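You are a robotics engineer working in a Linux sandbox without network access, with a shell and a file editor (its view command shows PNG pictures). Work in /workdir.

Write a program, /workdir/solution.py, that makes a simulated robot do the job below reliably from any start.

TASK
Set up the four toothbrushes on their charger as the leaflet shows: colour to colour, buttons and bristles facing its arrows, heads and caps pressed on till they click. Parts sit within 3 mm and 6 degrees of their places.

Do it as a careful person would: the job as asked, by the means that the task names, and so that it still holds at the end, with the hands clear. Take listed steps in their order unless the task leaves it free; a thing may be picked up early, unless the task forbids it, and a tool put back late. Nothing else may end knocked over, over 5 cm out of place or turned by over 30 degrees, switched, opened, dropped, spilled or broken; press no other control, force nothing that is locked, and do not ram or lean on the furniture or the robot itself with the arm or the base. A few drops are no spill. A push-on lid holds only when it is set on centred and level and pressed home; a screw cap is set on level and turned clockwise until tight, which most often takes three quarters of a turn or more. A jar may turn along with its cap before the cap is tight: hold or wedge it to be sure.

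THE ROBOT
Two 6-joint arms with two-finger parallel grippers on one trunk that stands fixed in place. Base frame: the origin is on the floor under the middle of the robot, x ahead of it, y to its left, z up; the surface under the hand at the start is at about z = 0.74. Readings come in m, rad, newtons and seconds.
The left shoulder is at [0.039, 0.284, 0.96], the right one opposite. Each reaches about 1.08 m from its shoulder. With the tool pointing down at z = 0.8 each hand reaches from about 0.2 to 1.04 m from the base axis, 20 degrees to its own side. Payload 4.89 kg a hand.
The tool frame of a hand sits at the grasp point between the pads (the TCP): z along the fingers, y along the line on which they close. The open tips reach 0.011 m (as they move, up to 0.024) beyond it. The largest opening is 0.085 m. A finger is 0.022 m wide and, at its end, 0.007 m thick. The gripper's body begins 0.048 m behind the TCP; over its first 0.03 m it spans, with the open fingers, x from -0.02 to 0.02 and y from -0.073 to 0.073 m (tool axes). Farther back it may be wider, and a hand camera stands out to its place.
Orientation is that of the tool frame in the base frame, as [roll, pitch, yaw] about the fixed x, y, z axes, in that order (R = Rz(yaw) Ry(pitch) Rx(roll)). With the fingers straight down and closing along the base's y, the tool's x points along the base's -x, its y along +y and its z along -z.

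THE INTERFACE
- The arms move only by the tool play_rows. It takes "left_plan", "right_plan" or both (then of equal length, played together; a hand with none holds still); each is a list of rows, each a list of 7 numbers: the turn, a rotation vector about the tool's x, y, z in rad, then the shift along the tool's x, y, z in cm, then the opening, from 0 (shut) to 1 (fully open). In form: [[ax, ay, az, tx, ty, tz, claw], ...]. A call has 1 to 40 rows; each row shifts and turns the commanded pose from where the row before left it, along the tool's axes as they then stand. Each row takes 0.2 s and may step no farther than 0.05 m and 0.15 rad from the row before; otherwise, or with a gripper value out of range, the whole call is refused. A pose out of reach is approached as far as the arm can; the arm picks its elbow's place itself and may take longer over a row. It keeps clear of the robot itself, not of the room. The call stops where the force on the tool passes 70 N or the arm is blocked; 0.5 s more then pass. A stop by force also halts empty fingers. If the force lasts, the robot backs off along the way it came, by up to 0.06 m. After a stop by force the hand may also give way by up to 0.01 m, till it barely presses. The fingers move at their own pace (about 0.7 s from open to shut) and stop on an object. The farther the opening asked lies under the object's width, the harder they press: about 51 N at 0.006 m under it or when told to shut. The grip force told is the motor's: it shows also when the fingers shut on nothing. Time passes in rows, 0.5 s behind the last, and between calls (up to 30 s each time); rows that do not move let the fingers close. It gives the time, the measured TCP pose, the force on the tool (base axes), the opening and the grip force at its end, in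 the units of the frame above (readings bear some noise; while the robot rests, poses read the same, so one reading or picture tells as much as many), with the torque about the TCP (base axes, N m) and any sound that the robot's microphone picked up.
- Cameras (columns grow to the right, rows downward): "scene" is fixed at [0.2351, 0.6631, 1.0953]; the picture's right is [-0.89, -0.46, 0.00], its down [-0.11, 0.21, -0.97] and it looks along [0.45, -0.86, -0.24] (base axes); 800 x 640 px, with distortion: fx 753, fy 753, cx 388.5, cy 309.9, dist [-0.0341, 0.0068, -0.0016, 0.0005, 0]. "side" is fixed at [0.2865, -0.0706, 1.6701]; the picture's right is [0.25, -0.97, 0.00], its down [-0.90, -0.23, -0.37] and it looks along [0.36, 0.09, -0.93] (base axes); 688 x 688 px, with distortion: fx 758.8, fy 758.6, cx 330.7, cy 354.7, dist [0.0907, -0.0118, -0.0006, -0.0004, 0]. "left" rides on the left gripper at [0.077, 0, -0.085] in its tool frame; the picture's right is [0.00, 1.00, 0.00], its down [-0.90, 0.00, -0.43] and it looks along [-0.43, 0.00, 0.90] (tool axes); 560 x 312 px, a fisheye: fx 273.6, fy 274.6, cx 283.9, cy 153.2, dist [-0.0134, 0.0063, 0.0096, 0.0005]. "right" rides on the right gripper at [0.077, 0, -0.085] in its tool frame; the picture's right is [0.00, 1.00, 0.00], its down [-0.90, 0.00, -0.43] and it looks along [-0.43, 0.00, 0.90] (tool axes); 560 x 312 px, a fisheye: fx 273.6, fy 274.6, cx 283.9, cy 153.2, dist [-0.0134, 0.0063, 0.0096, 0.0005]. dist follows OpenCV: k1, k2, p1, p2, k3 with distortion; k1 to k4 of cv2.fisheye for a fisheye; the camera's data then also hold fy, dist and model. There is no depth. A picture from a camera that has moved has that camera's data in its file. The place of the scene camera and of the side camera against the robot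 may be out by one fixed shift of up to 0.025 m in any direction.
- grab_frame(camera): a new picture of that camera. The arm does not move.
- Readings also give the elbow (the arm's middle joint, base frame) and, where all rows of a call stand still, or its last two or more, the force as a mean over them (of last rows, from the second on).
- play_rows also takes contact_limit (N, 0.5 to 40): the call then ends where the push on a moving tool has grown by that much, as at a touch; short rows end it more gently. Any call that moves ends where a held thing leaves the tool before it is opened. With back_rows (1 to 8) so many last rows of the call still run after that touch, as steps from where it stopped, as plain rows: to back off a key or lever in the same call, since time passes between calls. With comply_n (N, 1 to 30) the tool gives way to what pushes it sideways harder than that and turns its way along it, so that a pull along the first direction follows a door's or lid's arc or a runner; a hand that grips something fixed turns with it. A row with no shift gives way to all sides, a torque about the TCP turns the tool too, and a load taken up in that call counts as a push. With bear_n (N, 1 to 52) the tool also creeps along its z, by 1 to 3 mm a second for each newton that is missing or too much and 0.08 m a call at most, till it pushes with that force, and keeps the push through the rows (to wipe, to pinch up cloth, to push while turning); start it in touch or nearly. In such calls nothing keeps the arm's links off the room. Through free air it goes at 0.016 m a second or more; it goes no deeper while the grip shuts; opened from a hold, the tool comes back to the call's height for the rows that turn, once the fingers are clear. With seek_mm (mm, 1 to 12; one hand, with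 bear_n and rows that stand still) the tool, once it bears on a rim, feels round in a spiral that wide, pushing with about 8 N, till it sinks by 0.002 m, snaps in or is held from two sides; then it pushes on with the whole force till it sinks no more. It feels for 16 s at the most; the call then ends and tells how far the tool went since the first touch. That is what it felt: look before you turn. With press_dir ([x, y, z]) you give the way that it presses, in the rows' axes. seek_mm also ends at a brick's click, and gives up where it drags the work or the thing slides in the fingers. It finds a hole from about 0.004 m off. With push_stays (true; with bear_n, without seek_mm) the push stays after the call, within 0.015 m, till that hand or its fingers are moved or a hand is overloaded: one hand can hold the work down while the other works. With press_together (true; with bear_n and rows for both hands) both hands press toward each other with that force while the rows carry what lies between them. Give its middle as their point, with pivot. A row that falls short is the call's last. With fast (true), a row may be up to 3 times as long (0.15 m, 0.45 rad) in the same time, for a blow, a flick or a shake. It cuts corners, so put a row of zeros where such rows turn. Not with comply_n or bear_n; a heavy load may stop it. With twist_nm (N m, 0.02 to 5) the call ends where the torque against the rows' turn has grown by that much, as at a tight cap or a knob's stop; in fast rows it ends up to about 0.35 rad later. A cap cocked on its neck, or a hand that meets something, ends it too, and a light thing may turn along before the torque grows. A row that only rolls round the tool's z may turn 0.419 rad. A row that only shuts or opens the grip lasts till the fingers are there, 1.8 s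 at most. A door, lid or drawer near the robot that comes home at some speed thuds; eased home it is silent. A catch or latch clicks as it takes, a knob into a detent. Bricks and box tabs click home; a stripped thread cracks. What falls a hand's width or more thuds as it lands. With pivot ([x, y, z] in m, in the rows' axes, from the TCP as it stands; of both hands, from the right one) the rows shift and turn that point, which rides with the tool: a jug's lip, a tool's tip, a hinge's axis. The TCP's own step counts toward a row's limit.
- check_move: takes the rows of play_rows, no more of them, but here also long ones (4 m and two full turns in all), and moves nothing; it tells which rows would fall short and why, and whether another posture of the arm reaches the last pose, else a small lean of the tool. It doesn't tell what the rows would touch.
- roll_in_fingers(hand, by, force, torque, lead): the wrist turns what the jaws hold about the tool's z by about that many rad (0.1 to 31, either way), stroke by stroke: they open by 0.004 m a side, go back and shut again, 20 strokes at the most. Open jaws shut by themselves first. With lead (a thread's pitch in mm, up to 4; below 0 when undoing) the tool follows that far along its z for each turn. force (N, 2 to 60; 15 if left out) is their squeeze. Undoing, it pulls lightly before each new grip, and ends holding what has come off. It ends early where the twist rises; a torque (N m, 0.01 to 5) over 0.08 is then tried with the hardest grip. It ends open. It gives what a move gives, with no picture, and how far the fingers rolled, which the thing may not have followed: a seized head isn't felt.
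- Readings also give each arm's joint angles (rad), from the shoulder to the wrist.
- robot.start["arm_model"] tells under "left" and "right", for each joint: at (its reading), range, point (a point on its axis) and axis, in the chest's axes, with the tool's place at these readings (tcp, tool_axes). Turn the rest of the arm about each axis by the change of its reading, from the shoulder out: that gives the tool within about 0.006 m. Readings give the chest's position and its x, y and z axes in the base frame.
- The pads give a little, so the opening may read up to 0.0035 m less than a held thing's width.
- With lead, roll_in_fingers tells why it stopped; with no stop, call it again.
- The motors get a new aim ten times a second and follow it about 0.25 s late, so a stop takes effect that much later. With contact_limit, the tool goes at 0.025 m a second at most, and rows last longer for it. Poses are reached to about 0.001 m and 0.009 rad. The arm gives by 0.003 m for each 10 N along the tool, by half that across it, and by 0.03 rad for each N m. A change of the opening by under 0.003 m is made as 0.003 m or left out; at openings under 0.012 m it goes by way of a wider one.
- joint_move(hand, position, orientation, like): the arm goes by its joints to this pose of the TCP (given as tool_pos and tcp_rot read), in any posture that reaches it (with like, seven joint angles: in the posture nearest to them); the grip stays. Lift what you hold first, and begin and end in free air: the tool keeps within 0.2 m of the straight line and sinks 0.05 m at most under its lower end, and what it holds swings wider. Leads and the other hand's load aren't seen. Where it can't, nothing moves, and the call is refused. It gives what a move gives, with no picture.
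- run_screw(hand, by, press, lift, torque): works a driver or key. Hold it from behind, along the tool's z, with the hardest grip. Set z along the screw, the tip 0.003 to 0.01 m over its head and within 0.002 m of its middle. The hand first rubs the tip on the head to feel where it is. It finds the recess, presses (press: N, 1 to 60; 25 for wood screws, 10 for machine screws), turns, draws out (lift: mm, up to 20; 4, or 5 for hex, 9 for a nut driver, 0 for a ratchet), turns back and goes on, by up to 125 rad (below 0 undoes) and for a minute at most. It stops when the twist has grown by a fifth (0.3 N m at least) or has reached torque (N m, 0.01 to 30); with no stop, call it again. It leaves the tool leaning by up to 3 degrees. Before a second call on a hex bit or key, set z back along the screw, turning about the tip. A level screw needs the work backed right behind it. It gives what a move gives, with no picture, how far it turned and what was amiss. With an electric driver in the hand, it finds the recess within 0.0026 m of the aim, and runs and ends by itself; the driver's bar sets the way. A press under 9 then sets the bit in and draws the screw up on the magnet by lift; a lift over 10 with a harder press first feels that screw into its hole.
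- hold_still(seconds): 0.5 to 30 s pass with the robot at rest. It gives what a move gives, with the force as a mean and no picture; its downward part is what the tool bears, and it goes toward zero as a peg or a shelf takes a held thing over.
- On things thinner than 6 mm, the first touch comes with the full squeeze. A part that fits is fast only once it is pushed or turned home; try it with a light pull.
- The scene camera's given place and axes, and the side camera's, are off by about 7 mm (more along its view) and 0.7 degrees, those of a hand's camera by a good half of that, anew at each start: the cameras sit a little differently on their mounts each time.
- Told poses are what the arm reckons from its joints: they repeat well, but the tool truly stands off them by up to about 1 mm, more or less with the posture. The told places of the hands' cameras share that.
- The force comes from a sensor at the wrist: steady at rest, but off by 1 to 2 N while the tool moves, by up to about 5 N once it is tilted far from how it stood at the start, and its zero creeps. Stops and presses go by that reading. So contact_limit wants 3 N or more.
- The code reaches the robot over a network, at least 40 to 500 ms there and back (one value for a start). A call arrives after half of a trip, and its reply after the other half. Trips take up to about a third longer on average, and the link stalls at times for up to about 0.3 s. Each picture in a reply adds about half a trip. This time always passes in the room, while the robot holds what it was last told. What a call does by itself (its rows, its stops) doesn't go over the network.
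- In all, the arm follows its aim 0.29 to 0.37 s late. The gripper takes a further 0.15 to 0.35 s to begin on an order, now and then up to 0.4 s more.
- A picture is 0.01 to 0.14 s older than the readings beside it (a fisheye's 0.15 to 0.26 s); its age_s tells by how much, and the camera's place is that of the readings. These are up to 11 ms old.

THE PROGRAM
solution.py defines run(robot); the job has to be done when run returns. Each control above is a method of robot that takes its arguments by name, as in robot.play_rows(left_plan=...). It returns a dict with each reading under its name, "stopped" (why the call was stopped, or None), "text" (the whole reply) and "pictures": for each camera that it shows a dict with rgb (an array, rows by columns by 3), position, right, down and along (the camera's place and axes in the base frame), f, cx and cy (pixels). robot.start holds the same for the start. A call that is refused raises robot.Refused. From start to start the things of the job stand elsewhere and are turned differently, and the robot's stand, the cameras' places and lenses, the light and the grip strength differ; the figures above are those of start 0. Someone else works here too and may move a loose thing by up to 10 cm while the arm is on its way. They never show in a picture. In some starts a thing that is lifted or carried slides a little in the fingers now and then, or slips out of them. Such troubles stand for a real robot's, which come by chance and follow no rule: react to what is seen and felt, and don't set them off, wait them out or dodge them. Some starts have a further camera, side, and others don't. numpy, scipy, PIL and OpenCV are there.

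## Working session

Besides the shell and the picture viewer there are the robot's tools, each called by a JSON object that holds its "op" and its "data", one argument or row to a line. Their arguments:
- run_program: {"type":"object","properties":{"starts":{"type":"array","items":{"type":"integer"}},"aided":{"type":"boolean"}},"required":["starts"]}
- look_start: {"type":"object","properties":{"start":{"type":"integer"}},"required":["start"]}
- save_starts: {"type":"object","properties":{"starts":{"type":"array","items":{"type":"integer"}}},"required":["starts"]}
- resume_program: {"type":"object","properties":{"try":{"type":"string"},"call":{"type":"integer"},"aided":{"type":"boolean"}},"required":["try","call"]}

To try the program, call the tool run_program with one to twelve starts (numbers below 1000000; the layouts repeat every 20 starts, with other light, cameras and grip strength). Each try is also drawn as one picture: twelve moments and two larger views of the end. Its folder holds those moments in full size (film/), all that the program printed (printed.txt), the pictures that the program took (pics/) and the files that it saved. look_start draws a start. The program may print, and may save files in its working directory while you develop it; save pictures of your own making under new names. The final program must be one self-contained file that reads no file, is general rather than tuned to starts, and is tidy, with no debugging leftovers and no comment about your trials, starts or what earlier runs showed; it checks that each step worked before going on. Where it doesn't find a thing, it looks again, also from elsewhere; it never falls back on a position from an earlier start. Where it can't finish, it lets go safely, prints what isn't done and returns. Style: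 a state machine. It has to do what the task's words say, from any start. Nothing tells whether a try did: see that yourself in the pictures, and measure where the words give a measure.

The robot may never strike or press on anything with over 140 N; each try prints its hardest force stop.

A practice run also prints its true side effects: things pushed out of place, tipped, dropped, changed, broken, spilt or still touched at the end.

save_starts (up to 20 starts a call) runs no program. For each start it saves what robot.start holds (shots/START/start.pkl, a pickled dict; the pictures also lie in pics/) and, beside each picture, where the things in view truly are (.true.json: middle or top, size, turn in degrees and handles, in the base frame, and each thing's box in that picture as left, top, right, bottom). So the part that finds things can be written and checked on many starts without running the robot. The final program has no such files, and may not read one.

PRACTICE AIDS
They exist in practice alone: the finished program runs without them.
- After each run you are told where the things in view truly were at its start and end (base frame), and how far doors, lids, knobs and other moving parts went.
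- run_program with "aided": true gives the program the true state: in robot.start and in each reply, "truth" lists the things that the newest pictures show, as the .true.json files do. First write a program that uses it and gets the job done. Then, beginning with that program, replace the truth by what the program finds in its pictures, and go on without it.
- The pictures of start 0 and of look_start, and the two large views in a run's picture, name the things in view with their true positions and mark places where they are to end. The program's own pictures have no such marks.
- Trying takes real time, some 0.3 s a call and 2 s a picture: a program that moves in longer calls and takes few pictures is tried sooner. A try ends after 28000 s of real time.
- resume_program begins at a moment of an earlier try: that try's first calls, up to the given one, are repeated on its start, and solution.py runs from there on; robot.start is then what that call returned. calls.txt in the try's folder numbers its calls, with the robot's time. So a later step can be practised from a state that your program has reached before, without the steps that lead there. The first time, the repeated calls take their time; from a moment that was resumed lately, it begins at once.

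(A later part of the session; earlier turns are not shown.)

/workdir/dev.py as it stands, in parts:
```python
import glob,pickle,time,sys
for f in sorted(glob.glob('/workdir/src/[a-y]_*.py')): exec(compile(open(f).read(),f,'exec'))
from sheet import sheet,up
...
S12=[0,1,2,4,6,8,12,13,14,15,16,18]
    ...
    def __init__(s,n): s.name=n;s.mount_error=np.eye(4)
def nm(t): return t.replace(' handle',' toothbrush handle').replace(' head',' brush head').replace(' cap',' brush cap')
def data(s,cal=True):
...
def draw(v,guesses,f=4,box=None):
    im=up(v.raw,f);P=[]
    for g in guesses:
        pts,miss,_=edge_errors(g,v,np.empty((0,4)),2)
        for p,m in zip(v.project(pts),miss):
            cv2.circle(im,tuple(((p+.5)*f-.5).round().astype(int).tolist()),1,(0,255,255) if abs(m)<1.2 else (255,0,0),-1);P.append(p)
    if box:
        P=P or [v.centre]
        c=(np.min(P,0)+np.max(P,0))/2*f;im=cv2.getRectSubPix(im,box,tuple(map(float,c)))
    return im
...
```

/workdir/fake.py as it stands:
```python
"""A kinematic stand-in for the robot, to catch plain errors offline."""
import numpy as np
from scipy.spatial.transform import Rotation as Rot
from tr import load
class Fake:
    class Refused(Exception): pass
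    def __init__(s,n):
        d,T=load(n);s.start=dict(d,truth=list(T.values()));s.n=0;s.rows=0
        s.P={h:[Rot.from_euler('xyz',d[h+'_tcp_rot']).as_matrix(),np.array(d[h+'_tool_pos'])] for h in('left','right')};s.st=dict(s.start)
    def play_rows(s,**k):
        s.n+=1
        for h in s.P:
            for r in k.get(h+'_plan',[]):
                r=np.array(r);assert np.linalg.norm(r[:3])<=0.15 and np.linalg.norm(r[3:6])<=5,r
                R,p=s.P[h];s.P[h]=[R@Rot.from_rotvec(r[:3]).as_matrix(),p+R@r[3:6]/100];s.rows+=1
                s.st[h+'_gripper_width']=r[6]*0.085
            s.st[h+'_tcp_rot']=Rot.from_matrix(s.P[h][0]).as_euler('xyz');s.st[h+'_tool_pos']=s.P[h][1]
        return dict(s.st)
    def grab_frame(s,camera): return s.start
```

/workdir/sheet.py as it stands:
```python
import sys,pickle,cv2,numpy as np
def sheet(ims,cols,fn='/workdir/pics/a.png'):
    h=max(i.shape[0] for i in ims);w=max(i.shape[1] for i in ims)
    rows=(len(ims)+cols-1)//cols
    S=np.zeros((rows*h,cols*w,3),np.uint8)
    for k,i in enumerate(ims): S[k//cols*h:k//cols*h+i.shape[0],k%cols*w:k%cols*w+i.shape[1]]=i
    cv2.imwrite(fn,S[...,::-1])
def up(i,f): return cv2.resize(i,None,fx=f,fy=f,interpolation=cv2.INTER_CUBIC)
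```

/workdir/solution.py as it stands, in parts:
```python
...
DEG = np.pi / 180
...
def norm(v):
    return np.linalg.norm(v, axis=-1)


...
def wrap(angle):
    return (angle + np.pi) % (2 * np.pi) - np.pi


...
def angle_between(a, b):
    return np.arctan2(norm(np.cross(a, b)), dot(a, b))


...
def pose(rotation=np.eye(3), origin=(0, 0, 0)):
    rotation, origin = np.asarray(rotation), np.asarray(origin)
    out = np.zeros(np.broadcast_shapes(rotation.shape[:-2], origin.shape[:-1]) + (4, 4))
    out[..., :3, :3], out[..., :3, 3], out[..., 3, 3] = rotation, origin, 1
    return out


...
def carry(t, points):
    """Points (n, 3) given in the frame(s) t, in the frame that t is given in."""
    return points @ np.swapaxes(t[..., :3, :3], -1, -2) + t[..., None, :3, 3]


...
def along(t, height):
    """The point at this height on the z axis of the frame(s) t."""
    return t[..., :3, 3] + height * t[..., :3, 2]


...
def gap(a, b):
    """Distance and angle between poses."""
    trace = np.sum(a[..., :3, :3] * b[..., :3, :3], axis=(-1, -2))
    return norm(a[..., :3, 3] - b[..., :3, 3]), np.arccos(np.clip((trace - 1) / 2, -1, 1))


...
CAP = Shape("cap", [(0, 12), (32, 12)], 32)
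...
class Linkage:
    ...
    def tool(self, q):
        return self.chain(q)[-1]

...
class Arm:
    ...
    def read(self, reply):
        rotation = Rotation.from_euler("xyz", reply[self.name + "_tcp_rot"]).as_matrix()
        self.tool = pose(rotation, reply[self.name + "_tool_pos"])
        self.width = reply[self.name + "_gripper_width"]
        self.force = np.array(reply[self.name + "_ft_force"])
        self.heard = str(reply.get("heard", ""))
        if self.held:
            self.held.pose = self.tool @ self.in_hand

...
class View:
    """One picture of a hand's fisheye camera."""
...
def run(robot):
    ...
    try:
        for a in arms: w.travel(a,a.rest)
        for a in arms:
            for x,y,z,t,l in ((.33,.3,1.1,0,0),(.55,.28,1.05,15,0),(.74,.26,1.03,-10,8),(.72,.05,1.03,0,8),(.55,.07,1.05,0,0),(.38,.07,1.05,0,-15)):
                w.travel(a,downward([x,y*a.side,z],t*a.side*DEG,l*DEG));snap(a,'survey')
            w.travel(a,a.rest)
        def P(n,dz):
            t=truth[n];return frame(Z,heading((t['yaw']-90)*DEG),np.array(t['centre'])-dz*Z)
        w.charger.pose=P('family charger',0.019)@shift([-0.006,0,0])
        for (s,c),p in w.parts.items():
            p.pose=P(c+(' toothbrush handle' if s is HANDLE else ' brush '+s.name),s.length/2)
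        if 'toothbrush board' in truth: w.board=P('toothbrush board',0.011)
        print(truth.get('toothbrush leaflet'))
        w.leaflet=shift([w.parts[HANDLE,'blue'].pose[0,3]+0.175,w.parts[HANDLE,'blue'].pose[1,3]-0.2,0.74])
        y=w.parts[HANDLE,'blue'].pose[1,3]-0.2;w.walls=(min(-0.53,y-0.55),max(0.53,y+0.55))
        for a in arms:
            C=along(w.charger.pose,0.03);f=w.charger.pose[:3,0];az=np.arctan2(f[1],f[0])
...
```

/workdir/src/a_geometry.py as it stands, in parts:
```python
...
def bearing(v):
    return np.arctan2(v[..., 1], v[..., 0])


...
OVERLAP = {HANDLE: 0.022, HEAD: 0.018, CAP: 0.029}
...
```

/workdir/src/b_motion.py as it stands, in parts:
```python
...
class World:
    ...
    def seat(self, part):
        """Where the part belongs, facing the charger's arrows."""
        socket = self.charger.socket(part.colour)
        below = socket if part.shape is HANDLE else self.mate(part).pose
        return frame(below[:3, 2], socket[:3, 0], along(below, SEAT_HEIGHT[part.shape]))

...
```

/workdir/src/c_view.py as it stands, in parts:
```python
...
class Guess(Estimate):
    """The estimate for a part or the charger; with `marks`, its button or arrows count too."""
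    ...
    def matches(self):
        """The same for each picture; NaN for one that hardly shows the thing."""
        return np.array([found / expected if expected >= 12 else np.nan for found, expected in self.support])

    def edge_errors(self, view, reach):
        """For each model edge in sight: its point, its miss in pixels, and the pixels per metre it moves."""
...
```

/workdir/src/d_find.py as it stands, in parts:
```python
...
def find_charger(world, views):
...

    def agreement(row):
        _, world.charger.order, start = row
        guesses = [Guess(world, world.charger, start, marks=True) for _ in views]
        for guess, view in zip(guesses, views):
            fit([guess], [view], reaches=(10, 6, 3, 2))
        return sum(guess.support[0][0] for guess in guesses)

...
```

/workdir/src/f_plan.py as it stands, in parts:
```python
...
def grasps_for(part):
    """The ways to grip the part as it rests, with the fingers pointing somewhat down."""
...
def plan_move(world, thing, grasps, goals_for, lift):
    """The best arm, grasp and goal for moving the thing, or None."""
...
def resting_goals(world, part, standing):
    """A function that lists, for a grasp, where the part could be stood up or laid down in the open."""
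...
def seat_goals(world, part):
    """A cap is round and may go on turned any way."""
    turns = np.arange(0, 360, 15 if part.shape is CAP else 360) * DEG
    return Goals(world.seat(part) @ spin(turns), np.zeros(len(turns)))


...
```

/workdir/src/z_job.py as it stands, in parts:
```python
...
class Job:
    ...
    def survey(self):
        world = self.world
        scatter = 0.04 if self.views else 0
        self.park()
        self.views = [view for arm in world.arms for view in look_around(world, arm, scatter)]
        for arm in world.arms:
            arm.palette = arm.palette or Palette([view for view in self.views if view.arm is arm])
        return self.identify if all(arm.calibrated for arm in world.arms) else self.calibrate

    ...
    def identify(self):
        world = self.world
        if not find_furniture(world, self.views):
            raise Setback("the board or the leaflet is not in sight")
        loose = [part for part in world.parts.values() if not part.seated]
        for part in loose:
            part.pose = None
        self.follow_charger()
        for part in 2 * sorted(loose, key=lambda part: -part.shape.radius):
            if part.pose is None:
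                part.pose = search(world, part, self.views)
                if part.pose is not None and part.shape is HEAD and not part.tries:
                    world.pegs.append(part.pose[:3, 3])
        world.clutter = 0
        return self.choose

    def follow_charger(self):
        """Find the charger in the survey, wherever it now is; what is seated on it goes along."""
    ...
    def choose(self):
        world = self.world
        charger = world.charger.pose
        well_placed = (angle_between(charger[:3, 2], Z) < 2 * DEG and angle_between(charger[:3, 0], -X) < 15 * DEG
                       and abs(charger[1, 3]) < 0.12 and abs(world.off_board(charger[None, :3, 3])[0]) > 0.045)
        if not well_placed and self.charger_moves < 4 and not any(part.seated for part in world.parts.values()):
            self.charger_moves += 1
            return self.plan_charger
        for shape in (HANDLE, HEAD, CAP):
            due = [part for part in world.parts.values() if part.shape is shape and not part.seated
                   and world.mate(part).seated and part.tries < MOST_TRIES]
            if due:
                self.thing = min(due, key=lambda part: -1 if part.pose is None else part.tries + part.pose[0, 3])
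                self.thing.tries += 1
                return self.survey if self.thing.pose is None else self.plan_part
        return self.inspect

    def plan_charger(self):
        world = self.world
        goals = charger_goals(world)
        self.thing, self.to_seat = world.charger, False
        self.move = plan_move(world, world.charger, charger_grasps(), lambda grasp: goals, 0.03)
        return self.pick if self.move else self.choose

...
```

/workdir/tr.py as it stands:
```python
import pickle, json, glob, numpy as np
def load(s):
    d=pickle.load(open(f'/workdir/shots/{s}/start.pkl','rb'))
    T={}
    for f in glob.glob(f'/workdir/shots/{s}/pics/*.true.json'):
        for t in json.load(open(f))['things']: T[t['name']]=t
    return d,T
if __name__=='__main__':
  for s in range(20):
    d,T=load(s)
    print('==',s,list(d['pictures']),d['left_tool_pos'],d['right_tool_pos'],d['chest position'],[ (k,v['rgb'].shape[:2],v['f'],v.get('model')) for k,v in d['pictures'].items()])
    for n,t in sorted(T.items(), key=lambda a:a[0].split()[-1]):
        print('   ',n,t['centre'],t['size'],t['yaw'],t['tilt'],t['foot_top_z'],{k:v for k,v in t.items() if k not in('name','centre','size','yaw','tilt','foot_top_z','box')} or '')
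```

```bash
cd /workdir && cat > hook.py <<'E'


# ---- development hook
import pickle, time, sys, traceback, base64, zlib
np.set_printoptions(suppress=True, linewidth=200, legacy='1.25')
RESUME = None
class Spy:
    def __init__(s, robot):
        s.r, s.start, s.Refused, s.n, s.t, s.truth = robot, robot.start, robot.Refused, 0, 0, {}
        s.f = open('trace.txt', 'w'); s.views = []; s.states = []
    def log(s, *a): print('[%d %.0fs]' % (s.n, s.t), *a, file=s.f, flush=True)
    def after(s, r):
        s.n += 1; s.t = r.get('time_s', s.t)
        for t in r.get('truth') or []: s.truth[t['name']] = t
        return r
    def play_rows(s, **k):
        r = s.after(s.r.play_rows(**k)); h = 'left' if 'left_plan' in k else 'right'
        odd = [x for x in r if ' ' in x and 'joint' not in x and 'chest' not in x]
        if r['stopped'] or r.get('heard') or odd or s.state in ('press', 'push') or np.abs(r[h + '_ft_force']).max() > 10:
            s.log('     ', h, 'z', r[h + '_tool_pos'][2], 'F', np.round(r[h + '_ft_force'], 0), 'w', r[h + '_gripper_width'], (r['stopped'] or '')[:40], r.get('heard') or '', odd or '')
        return r
    def grab_frame(s, **k): return s.after(s.r.grab_frame(**k))
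    def __getstate__(s): return {}
def tname(n): return 'family charger' if n == 'charger' else n.replace(' handle', ' toothbrush handle').replace(' head', ' brush head').replace(' cap', ' brush cap')
def describe(spy, th):
    if th is None or th.pose is None: return th and th.name + ' None'
    c = carry(th.pose, np.array([[.006, 0, .019]]))[0] if th.name == 'charger' else along(th.pose, th.shape.length / 2)
    out = '%s %s tilt %.1f yaw %.1f' % (th.name, c.round(4), angle_between(th.pose[:3, 2], Z) / DEG, wrap(bearing(th.pose[:3, 0]) + np.pi / 2) / DEG)
    t = spy.truth.get(tname(th.name))
    return out + (' | err %s T %s %s' % (((c - t['centre']) * 1e3).round(1), t['tilt'], t['yaw']) if t else '')
View.__getstate__ = lambda v: dict(v.__dict__, layers={})
def run(robot):
    global look, fit
    spy = Spy(robot); job = Job(spy); first = 'survey'; spy.state = ''
    if RESUME:
        first, blob = pickle.loads(zlib.decompress(base64.b64decode(RESUME))); job = loads(blob)
        for a in job.world.arms: a.robot = spy
    look0, fit0 = look, fit
    def look(world, arm):
        v = look0(world, arm)
        spy.views.append(dict(n=spy.n, state=spy.state, thing=job.thing and job.thing.name, blob=dumps((v, world), True), truth=dict(spy.truth)))
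        return v
    def fit(guesses, views, *a, **k):
        fit0(guesses, views, *a, **k); who = sys._getframe(1).f_code.co_name
        if who not in ('settle', 'agreement'):
            for g in guesses:
                keep = g.thing.pose; g.thing.pose = g.pose; d = gap(g.pose, g.start)
                spy.log('   fit', who, g.matches.round(2) if len(views) < 6 else round(g.match, 2), 'moved %.1f %.1f' % (d[0] * 1e3, d[1] / DEG), describe(spy, g.thing)); g.thing.pose = keep
    def wrapped(name):
        f = getattr(Job, name)
        def g(self):
            spy.state = name; spy.states.append((spy.n, name, dumps(self)))
            spy.log(name, 'cpu %.0f' % time.process_time(), describe(spy, self.thing) if name in ('pick', 'plan_part', 'choose') else '')
            if name == 'pick':
                m = self.move; t = self.thing.pose @ m.grasp.tool; u = m.goal @ m.grasp.tool
                spy.log('   plan', m.arm.name, 'seat' if self.to_seat else 'stage', 'cost %.2f' % m.cost, 'w', m.grasp.width, 'at', (m.grasp.tool[:3, 3] * 1e3).round(0), 'pick z', t[:3, 2].round(2), 'x', t[:3, 0].round(2), 'place z', u[:3, 2].round(2), 'x', u[:3, 0].round(2), u[:3, 3].round(3))
            try: return f(self)
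            except Setback as e: spy.log('SETBACK', e); raise
            finally:
                if name == 'identify':
                    for p in self.world.parts.values():
                        if not p.seated: spy.log('      found', describe(spy, p))
        g.__name__ = name; setattr(Job, name, g)
    for name, f in list(vars(Job).items()):
        if callable(f) and f.__code__.co_argcount == 1 and name not in ('run', 'park', 'follow_charger'): wrapped(name)
    if RESUME:
        def once():
            del job.survey; return getattr(job, first)
        job.survey = once
    try: job.run()
    except Exception: spy.log(traceback.format_exc()); raise
    finally:
        spy.log('END setbacks', job.setbacks); pickle.dump((spy.views, spy.states, job.world.inland), open('log.pkl', 'wb'))
def dumps(o, view=False):
    import io
    class P(pickle.Pickler):
        def persistent_id(s, x):
            if isinstance(x, Shape): return x.name.upper()
            if isinstance(x, type) and globals().get(x.__name__) is x and x is not Rotation: return x.__name__
            if isinstance(x, Spy) or (isinstance(x, View) and not view): return 'None'
            if isinstance(x, np.ndarray) and x.shape == (len(MAP_X), len(MAP_Y)): return 'None' if view else zlib.compress((x > 0).tobytes())
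    b = io.BytesIO(); P(b).dump(o); return b.getvalue()
def loads(b):
    import io
    class U(pickle.Unpickler):
        def persistent_load(s, i):
            if isinstance(i, bytes): return ndimage.distance_transform_edt(np.frombuffer(zlib.decompress(i), bool).reshape(len(MAP_X), -1)) * CELL
            return globals().get(i)
    return U(io.BytesIO(b)).load()
E
cat > build.sh <<'E'
#!/bin/sh
cd /workdir; cat src/[a-z]_*.py > solution.py; [ "$1" = final ] || cat hook.py >> solution.py; python -m py_compile solution.py
E
chmod +x build.sh
python - <<'E'
s=open('dev.py').read()
s=s.replace("glob.glob('/workdir/src/[a-y]_*.py'))","glob.glob('/workdir/src/[a-z]_*.py'))+['/workdir/hook.py']").replace("edge_errors(g,v,np.empty((0,4)),2)","g.edge_errors(v,2)")
s+='''
class Log:
    def __init__(s,name):
        s.views,s.states,s.inland=pickle.load(open(glob.glob(f'/workdir/runs/*{name}/log.pkl')[-1],'rb'))
    def view(s,n):
        e=[e for e in s.views if e['n']==n][0];v,w=loads(e['blob']);w.inland=s.inland;v.truth=e['truth'];v.world=w;v.n=n;v.state=e['state'];v.tag=e['thing'];return v
    def span(s,a,b): return [s.view(e['n']) for e in s.views if a<=e['n']<=b]
    def job(s,n,name=None): return loads([e for e in s.states if e[0]==n and name in(None,e[1])][-1][2])
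def part_of(w,name): return w.charger if name=='charger' else [p for p in w.parts.values() if p.name==name][0]
def overlay(v,f=2,box=None,only=None):
    w=v.world;im=draw(v,[Guess(w,p,p.pose) for p in [w.charger,*w.parts.values()] if p.pose is not None and (only is None or p.name in only)],f,box)
    cv2.putText(im,'%d %s %s'%(v.n,v.state,v.arm.name),(5,20),0,.7,(255,255,0),2);return im
'''
open('dev.py','w').write(s)
E
cat > t10.py <<'E'
from dev import *
from fake import Fake
from multiprocessing import Pool
import io,contextlib
def show(tag,th,m,t0):
    if not m: print('  ',tag,th.name,'NONE %.1fs'%(time.time()-t0));return
    t=th.pose@m.grasp.tool;u=m.goal@m.grasp.tool
    print('  ',tag,th.name,m.arm.name[0],'%.2f'%m.cost,m.grasp.width,(m.grasp.tool[:3,3]*1e3).round(0),'pick',t[:3,2].round(1),t[:3,0].round(1),'place',u[:3,2].round(1),u[:3,0].round(1),u[:2,3].round(2),'%.1fs'%(time.time()-t0))
def one(s):
  o=io.StringIO()
  with contextlib.redirect_stdout(o):
    A,V=data(s);j=Job(Fake(s));w=j.world;w.charger.pose=A['left'].chg;j.views=[v for v in V if v.tag=='survey']
    for a in w.arms: a.aim=a.tool=a.rest
    t0=time.time();j.identify();print('==',s,round(time.time()-t0),[p.name for p in w.parts.values() if p.pose is None or norm(along(p.pose,p.shape.length/2)-V[12].truth[nm(p.name)]['centre'])>.004])
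    j.views=[];pickle.dump(dumps(j),open(f'/tmp/job{s}.pkl','wb'))
    t0=time.time();j.plan_charger();show('',w.charger,j.move,t0);w.charger.pose=j.move.goal
    for p in sorted(w.parts.values(),key=lambda p:(-p.shape.length,p.pose[0,3])):
        t0=time.time();G=grasps_for(p);S=seat_goals(w,p)
        m=plan_move(w,p,[g for g in G if g.seats],lambda g:S,OVERLAP[p.shape]+.02)
        if s==0 or p.shape is CAP or not m: show('seat',p,m,t0)
        for st in (True,False):
            if not m: t0=time.time();m=plan_move(w,p,G,resting_goals(w,p,st),.03);show('stand' if st else 'lie',p,m,t0)
        p.pose=w.seat(p);p.seated=True
  return o.getvalue()
if __name__=='__main__':
    for r in Pool(2).map(one,[int(a) for a in sys.argv[1:]] or S12): print(r,end='')
E
OMP_NUM_THREADS=1 python t10.py 0 16
```

```text
multiprocessing.pool.RemoteTraceback: 
"""
Traceback (most recent call last):
  File "/workdir/t10.py", line 17, in one
    for p in sorted(w.parts.values(),key=lambda p:(-p.shape.length,p.pose[0,3])):
             ~~~~~~^^^^^^^^^^^^^^^^^^^^^^^^^^^^^^^^^^^^^^^^^^^^^^^^^^^^^^^^^^^^^
  File "/workdir/t10.py", line 17, in <lambda>
    for p in sorted(w.parts.values(),key=lambda p:(-p.shape.length,p.pose[0,3])):
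                                                                   ~~~~~~^^^^^
TypeError: 'NoneType' object is not subscriptable
"""

The above exception was the direct cause of the following exception:

Traceback (most recent call last):
  File "/workdir/t10.py", line 26, in <module>
    for r in Pool(2).map(one,[int(a) for a in sys.argv[1:]] or S12): print(r,end='')
             ~~~~~~~~~~~^^^^^^^^^^^^^^^^^^^^^^^^^^^^^^^^^^^^^^^^^^^
TypeError: 'NoneType' object is not subscriptable
```

```bash
cd /workdir && cat > t11.py <<'E'
from dev import *
import dev
from fake import Fake
s=int(sys.argv[1])
A,V=data(s);j=Job(Fake(s));w=j.world;w.charger.pose=A['left'].chg;j.views=[v for v in V if v.tag=='survey']
s0=dev.settle;se=dev.search;L=[]
def settle(w,p,t,vs):
    g=s0(w,p,t,vs);L.append(g);return g
def search(w,p,vs):
    L.clear();r=se(w,p,vs)
    if r is None:
        print(p.name,V[12].truth[nm(p.name)]['centre'])
        for g in L: print('  ',along(g.pose,p.shape.length/2).round(3),round(g.match,2),g.matches.round(2))
    return r
dev.settle=settle;dev.search=search
j.identify()
E
OMP_NUM_THREADS=1 python t11.py 0 & OMP_NUM_THREADS=1 python t11.py 16; wait
```

```text
blue handle [0.688, 0.165, 0.82]
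orange handle [0.588, 0.166, 0.82]
green handle [0.738, 0.245, 0.82]
pink handle [0.638, 0.246, 0.82]
blue cap [0.771, -0.209, 0.762]
orange cap [0.784, 0.145, 0.762]
green cap [0.733, -0.152, 0.762]
pink cap [0.789, -0.018, 0.762]
blue head [0.684, -0.225, 0.785]
orange head [0.594, -0.314, 0.785]
green head [0.594, -0.224, 0.785]
pink head [0.684, -0.315, 0.785]
blue handle [0.688, 0.165, 0.82]
orange handle [0.588, 0.166, 0.82]
green handle [0.738, 0.245, 0.82]
pink handle [0.638, 0.246, 0.82]
blue cap [0.771, -0.209, 0.762]
orange cap [0.784, 0.145, 0.762]
green cap [0.733, -0.152, 0.762]
pink cap [0.789, -0.018, 0.762]
blue head [0.684, -0.225, 0.785]
orange head [0.594, -0.314, 0.785]
green head [0.594, -0.224, 0.785]
pink head [0.684, -0.315, 0.785]
blue handle [0.788, 0.115, 0.82]
orange handle [0.689, 0.124, 0.82]
green handle [0.845, 0.191, 0.82]
pink handle [0.745, 0.2, 0.82]
blue cap [0.916, -0.105, 0.762]
orange cap [0.842, 0.104, 0.762]
green cap [0.971, -0.057, 0.752]
pink cap [0.795, -0.117, 0.762]
blue head [0.755, -0.273, 0.785]
orange head [0.657, -0.355, 0.785]
green head [0.665, -0.265, 0.785]
pink head [0.747, -0.363, 0.785]
blue handle [0.788, 0.115, 0.82]
orange handle [0.689, 0.124, 0.82]
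green handle [0.845, 0.191, 0.82]
pink handle [0.745, 0.2, 0.82]
blue cap [0.916, -0.105, 0.762]
orange cap [0.842, 0.104, 0.762]
green cap [0.971, -0.057, 0.752]
pink cap [0.795, -0.117, 0.762]
blue head [0.755, -0.273, 0.785]
orange head [0.657, -0.355, 0.785]
green head [0.665, -0.265, 0.785]
pink head [0.747, -0.363, 0.785]
```

```bash
cd /workdir && python - <<'E'
s=open('src/z_job.py').read()
s=s.replace("        world.clutter = 0\n","").replace("        self.follow_charger()\n","        self.follow_charger()\n        world.clutter = 0\n")
open('src/z_job.py','w').write(s)
E
OMP_NUM_THREADS=1 python t10.py 0 16
```

```text
== 0 15 []
    charger r 1.44 0.039 [ 0.  0. 43.] pick [ 0.  0. -1.] [-0.6 -0.8 -0. ] place [ 0.  0. -1.] [-1.  0.  0.] [ 0.44 -0.04] 0.1s
   seat orange handle l 0.52 0.028 [  0.   0. 111.] pick [ 0.  0. -1.] [0.7 0.7 0. ] place [ 0.  0. -1.] [-0.7 -0.7 -0. ] [ 0.44 -0.01] 0.9s
   seat pink handle l 0.65 0.028 [ -0.   0. 111.] pick [-0. -0. -1.] [ 0.5 -0.9 -0. ] place [-0.  0. -1.] [-0.5  0.9  0. ] [ 0.44 -0.13] 0.8s
   seat blue handle l 0.67 0.028 [ -0.   0. 111.] pick [-0.  0. -1.] [0.3 1.  0. ] place [-0.  0. -1.] [-0.3 -1.  -0. ] [0.44 0.05] 0.7s
   seat green handle l 0.70 0.028 [  0.  -0. 111.] pick [ 0. -0. -1.] [ 0.3 -1.   0. ] place [ 0. -0. -1.] [-0.3  1.  -0. ] [ 0.44 -0.07] 0.7s
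   seat orange head r 0.61 0.01 [-0. -0. 65.] pick [ 0.  0. -1.] [-1.  0. -0.] place [-0. -0. -1.] [ 1. -0. -0.] [ 0.44 -0.01] 0.3s
   seat green head r 1.20 0.01 [-0. -0. 65.] pick [ 0.  0. -1.] [-1.  0. -0.] place [-0. -0. -1.] [ 1. -0. -0.] [ 0.44 -0.07] 0.4s
   seat pink head r 1.20 0.01 [-0. -0. 65.] pick [-0.  0. -1.] [-1. -0.  0.] place [-0. -0. -1.] [ 1. -0. -0.] [ 0.44 -0.13] 0.3s
   seat blue head r 1.11 0.01 [-0. -0. 65.] pick [-0.  0. -1.] [-1. -0.  0.] place [-0. -0. -1.] [ 1. -0. -0.] [0.44 0.05] 0.3s
   seat green cap r 2.43 0.024 [21. -0. 18.] pick [ 0. -0. -1.] [ 0.9 -0.4  0. ] place [-1.  0.  0.] [0. 0. 1.] [ 0.46 -0.07] 0.5s
   seat blue cap r 2.66 0.024 [24. -0. 18.] pick [ 0.  0. -1.] [0.8 0.6 0. ] place [-1.   0.3  0. ] [0. 0. 1.] [0.46 0.04] 0.6s
   seat orange cap l 2.18 0.024 [19. -0. 18.] pick [ 0.  0. -1.] [0.2 1.  0. ] place [-1.  0.  0.] [0. 0. 1.] [ 0.46 -0.01] 0.7s
   seat pink cap r 2.11 0.024 [21. -0. 18.] pick [-0.  0. -1.] [-0.9  0.3  0. ] place [-1.  0.  0.] [0. 0. 1.] [ 0.46 -0.13] 0.8s
== 16 16 []
    charger r 1.51 0.039 [ 0.  0. 43.] pick [ 0. -0. -1.] [-0.4  0.9 -0. ] place [ 0.  0. -1.] [-1.  0.  0.] [ 0.52 -0.06] 0.1s
   seat pink cap r 2.01 0.024 [23. -0. 20.] pick [ 0.1 -0.2 -1. ] [-0.3  0.9 -0.2] place [-1.   0.  -0.2] [-0.2  0.   1. ] [ 0.54 -0.15] 0.9s
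   seat orange cap r 3.80 0.024 [24.  9. 18.] pick [ 0.1  0.3 -0.9] [ 1.  -0.3 -0. ] place [-0.9  0.4  0. ] [0. 0. 1.] [ 0.54 -0.04] 0.4s
   seat blue cap r 2.29 0.024 [22. -0. 26.] pick [ 0.   0.6 -0.8] [-0.  -0.8 -0.6] place [-0.8  0.  -0.6] [-0.6  0.   0.8] [0.54 0.03] 0.8s
   seat green cap NONE 0.1s
   stand green cap NONE 0.1s
   lie green cap r 2.20 0.032 [16.  7. 16.] pick [ 0.5 -0.  -0.9] [-0.9  0.1 -0.5] place [ 0. -0. -1.] [-0.9  0.5 -0. ] [ 0.76 -0.  ] 0.2s
```

```bash
cd /workdir && ./build.sh
```

```text
(no output)
```

{"op": "run_program", "data": {
  "starts": [0,1],
  "aided": true
}}

```text
start 0: the program ran to its end; ended at 2360 s after 1020 calls; force stops 0; side effects: none; picture: runs/007_start0/film.png
truly, at the start (base frame, m): family charger middle [0.533, 0.009, 0.769], turned -39.0 degrees; blue toothbrush handle middle [0.688, 0.165, 0.82], turned -65.0 degrees; orange toothbrush handle middle [0.588, 0.166, 0.82], turned -130.0 degrees; green toothbrush handle middle [0.738, 0.245, 0.82], turned -40.0 degrees; pink toothbrush handle middle [0.638, 0.246, 0.82], turned -105.0 degrees; blue brush head middle [0.684, -0.225, 0.785], turned -120.0 degrees; blue brush cap middle [0.771, -0.209, 0.762], turned 37.0 degrees; orange brush head middle [0.594, -0.314, 0.785], turned -55.0 degrees; orange brush cap middle [0.784, 0.145, 0.762], turned -100.0 degrees; green brush head middle [0.594, -0.224, 0.785], turned -80.0 degrees; green brush cap middle [0.733, -0.152, 0.762], turned 158.0 degrees; pink brush head middle [0.684, -0.315, 0.785], turned -140.0 degrees; pink brush cap middle [0.789, -0.018, 0.762], turned -20.0 degrees; toothbrush board middle [0.686, -0.035, 0.751], turned -90.0 degrees
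truly, at the end (base frame, m): family charger middle [0.434, -0.041, 0.759], turned -90.0 degrees; blue toothbrush handle middle [0.352, -0.3, 0.81], turned -84.0 degrees; orange toothbrush handle middle [0.588, 0.166, 0.82], turned -130.0 degrees; green toothbrush handle middle [0.493, 0.341, 0.81], turned -168.0 degrees; pink toothbrush handle middle [0.62, -0.02, 0.82], turned -30.0 degrees; blue brush head middle [0.684, -0.225, 0.785], turned -120.0 degrees; blue brush cap middle [0.771, -0.209, 0.762], turned 37.0 degrees; orange brush head middle [0.594, -0.314, 0.785], turned -55.0 degrees; orange brush cap middle [0.784, 0.145, 0.762], turned -100.0 degrees; green brush head middle [0.594, -0.224, 0.785], turned -80.0 degrees; green brush cap middle [0.733, -0.152, 0.762], turned 158.0 degrees; pink brush head middle [0.684, -0.315, 0.785], turned -140.0 degrees; pink brush cap middle [0.789, -0.018, 0.762], turned -20.0 degrees
truly, parts that move: entrance handle turns from 0 (shut) to 35 (open) degrees: -0 at the start, -0 to -0 on the way, -0 at the end
pick: the orange handle is no longer where it was
line_up: the button of the pink handle does not show
survey: the left arm stopped on its way: stopped in row 15 (left hand): the held thing left the tool; the commanded pose is now the measured one
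line_up: the blue handle does not go on
line_up: the blue handle does not go on
line_up: the blue handle does not go on
line_up: the blue handle does not show in the fingers
line_up: the green handle does not go on
set_down: the left arm stopped on its way: stopped in row 32 (left hand): the held thing left the tool; the commanded pose is now the measured one
line_up: the pink handle has slid too far in the fingers
line_up: the pink handle has slid too far in the fingers
line_up: the pink handle has slid too far in the fingers
line_up: the pink handle does not go on
line_up: the pink handle has slid too far in the fingers
line_up: the pink handle does not go on
line_up: the pink handle has slid too far in the fingers
line_up: the pink handle does not go on
line_up: the pink handle does not go on
line_up: the pink handle does not go on
line_up: the pink handle has slid too far in the fingers
pick: the orange handle is no longer where it was
pick: the green handle is no longer where it was
pick: the orange handle is no longer where it was
plan_part: the blue handle cannot be made out where it was
pick: the green handle is no longer where it was
Not done: blue handle, orange handle, green handle, pink handle, blue head, orange head, green head, pink head, blue cap, orange cap, green cap, pink cap

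start 1: the program ran to its end; ended at 2826 s after 1279 calls; force stops 0; side effects: none; picture: runs/007_start1/film.png
truly, at the start (base frame, m): family charger middle [0.637, -0.146, 0.769], turned 56.0 degrees; blue toothbrush handle middle [0.737, 0.039, 0.82], turned -66.0 degrees; orange toothbrush handle middle [0.637, 0.041, 0.82], turned -131.0 degrees; green toothbrush handle middle [0.789, 0.118, 0.82], turned -41.0 degrees; pink toothbrush handle middle [0.689, 0.12, 0.82], turned -106.0 degrees; blue brush head middle [0.73, -0.351, 0.785], turned -121.0 degrees; blue brush cap middle [0.827, 0.024, 0.762], turned -46.0 degrees; orange brush head middle [0.638, -0.44, 0.785], turned -56.0 degrees; orange brush cap middle [0.823, -0.183, 0.762], turned 119.0 degrees; green brush head middle [0.64, -0.35, 0.785], turned -81.0 degrees; green brush cap middle [0.795, -0.37, 0.762], turned -33.0 degrees; pink brush head middle [0.728, -0.441, 0.785], turned -141.0 degrees; pink brush cap middle [0.883, -0.332, 0.762], turned -1.0 degrees; toothbrush board middle [0.733, -0.161, 0.751], turned -91.0 degrees
truly, at the end (base frame, m): family charger middle [0.474, -0.16, 0.759], turned -90.0 degrees; blue toothbrush handle middle [0.485, 0.033, 0.759], turned 162.0 degrees; orange toothbrush handle middle [0.481, -0.131, 0.826], turned -90.0 degrees; green toothbrush handle middle [0.789, 0.118, 0.82], turned -41.0 degrees; pink toothbrush handle middle [0.539, 0.121, 0.81], turned -119.0 degrees; blue brush head middle [0.73, -0.351, 0.785], turned -121.0 degrees; blue brush cap middle [0.827, 0.024, 0.762], turned -153.0 degrees; orange brush head middle [0.638, -0.44, 0.785], turned -56.0 degrees; orange brush cap middle [0.823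, -0.184, 0.762], turned -134.0 degrees; green brush head middle [0.64, -0.35, 0.785], turned -81.0 degrees; green brush cap middle [0.794, -0.37, 0.762], turned -156.0 degrees; pink brush head middle [0.728, -0.441, 0.785], turned -141.0 degrees; pink brush cap middle [0.883, -0.332, 0.762], turned -1.0 degrees
truly, parts that move: entrance handle turns from 0 (shut) to 35 (open) degrees: -0 at the start, -0 to -0 on the way, -0 at the end
line_up: the orange handle does not go on
line_up: the pink handle does not go on
line_up: the pink handle does not go on
line_up: the pink handle does not go on
line_up: the pink handle does not go on
line_up: the pink handle does not go on
line_up: the pink handle does not go on
line_up: the pink handle does not go on
line_up: the pink handle does not go on
line_up: the pink handle does not go on
line_up: the pink handle does not go on
line_up: the pink handle does not go on
line_up: the pink handle does not go on
line_up: the pink handle does not go on
line_up: the pink handle does not go on
line_up: the button of the blue handle does not show
line_up: the button of the blue handle does not show
line_up: the button of the blue handle does not show
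line_up: the button of the blue handle does not show
line_up: the button of the blue handle does not show
line_up: the blue handle does not go on
line_up: the button of the blue handle does not show
line_up: the button of the blue handle does not show
line_up: the button of the blue handle does not show
line_up: the button of the blue handle does not show
Not done: blue handle, green handle, pink handle, blue head, orange head, green head, pink head, blue cap, orange cap, green cap, pink cap
```

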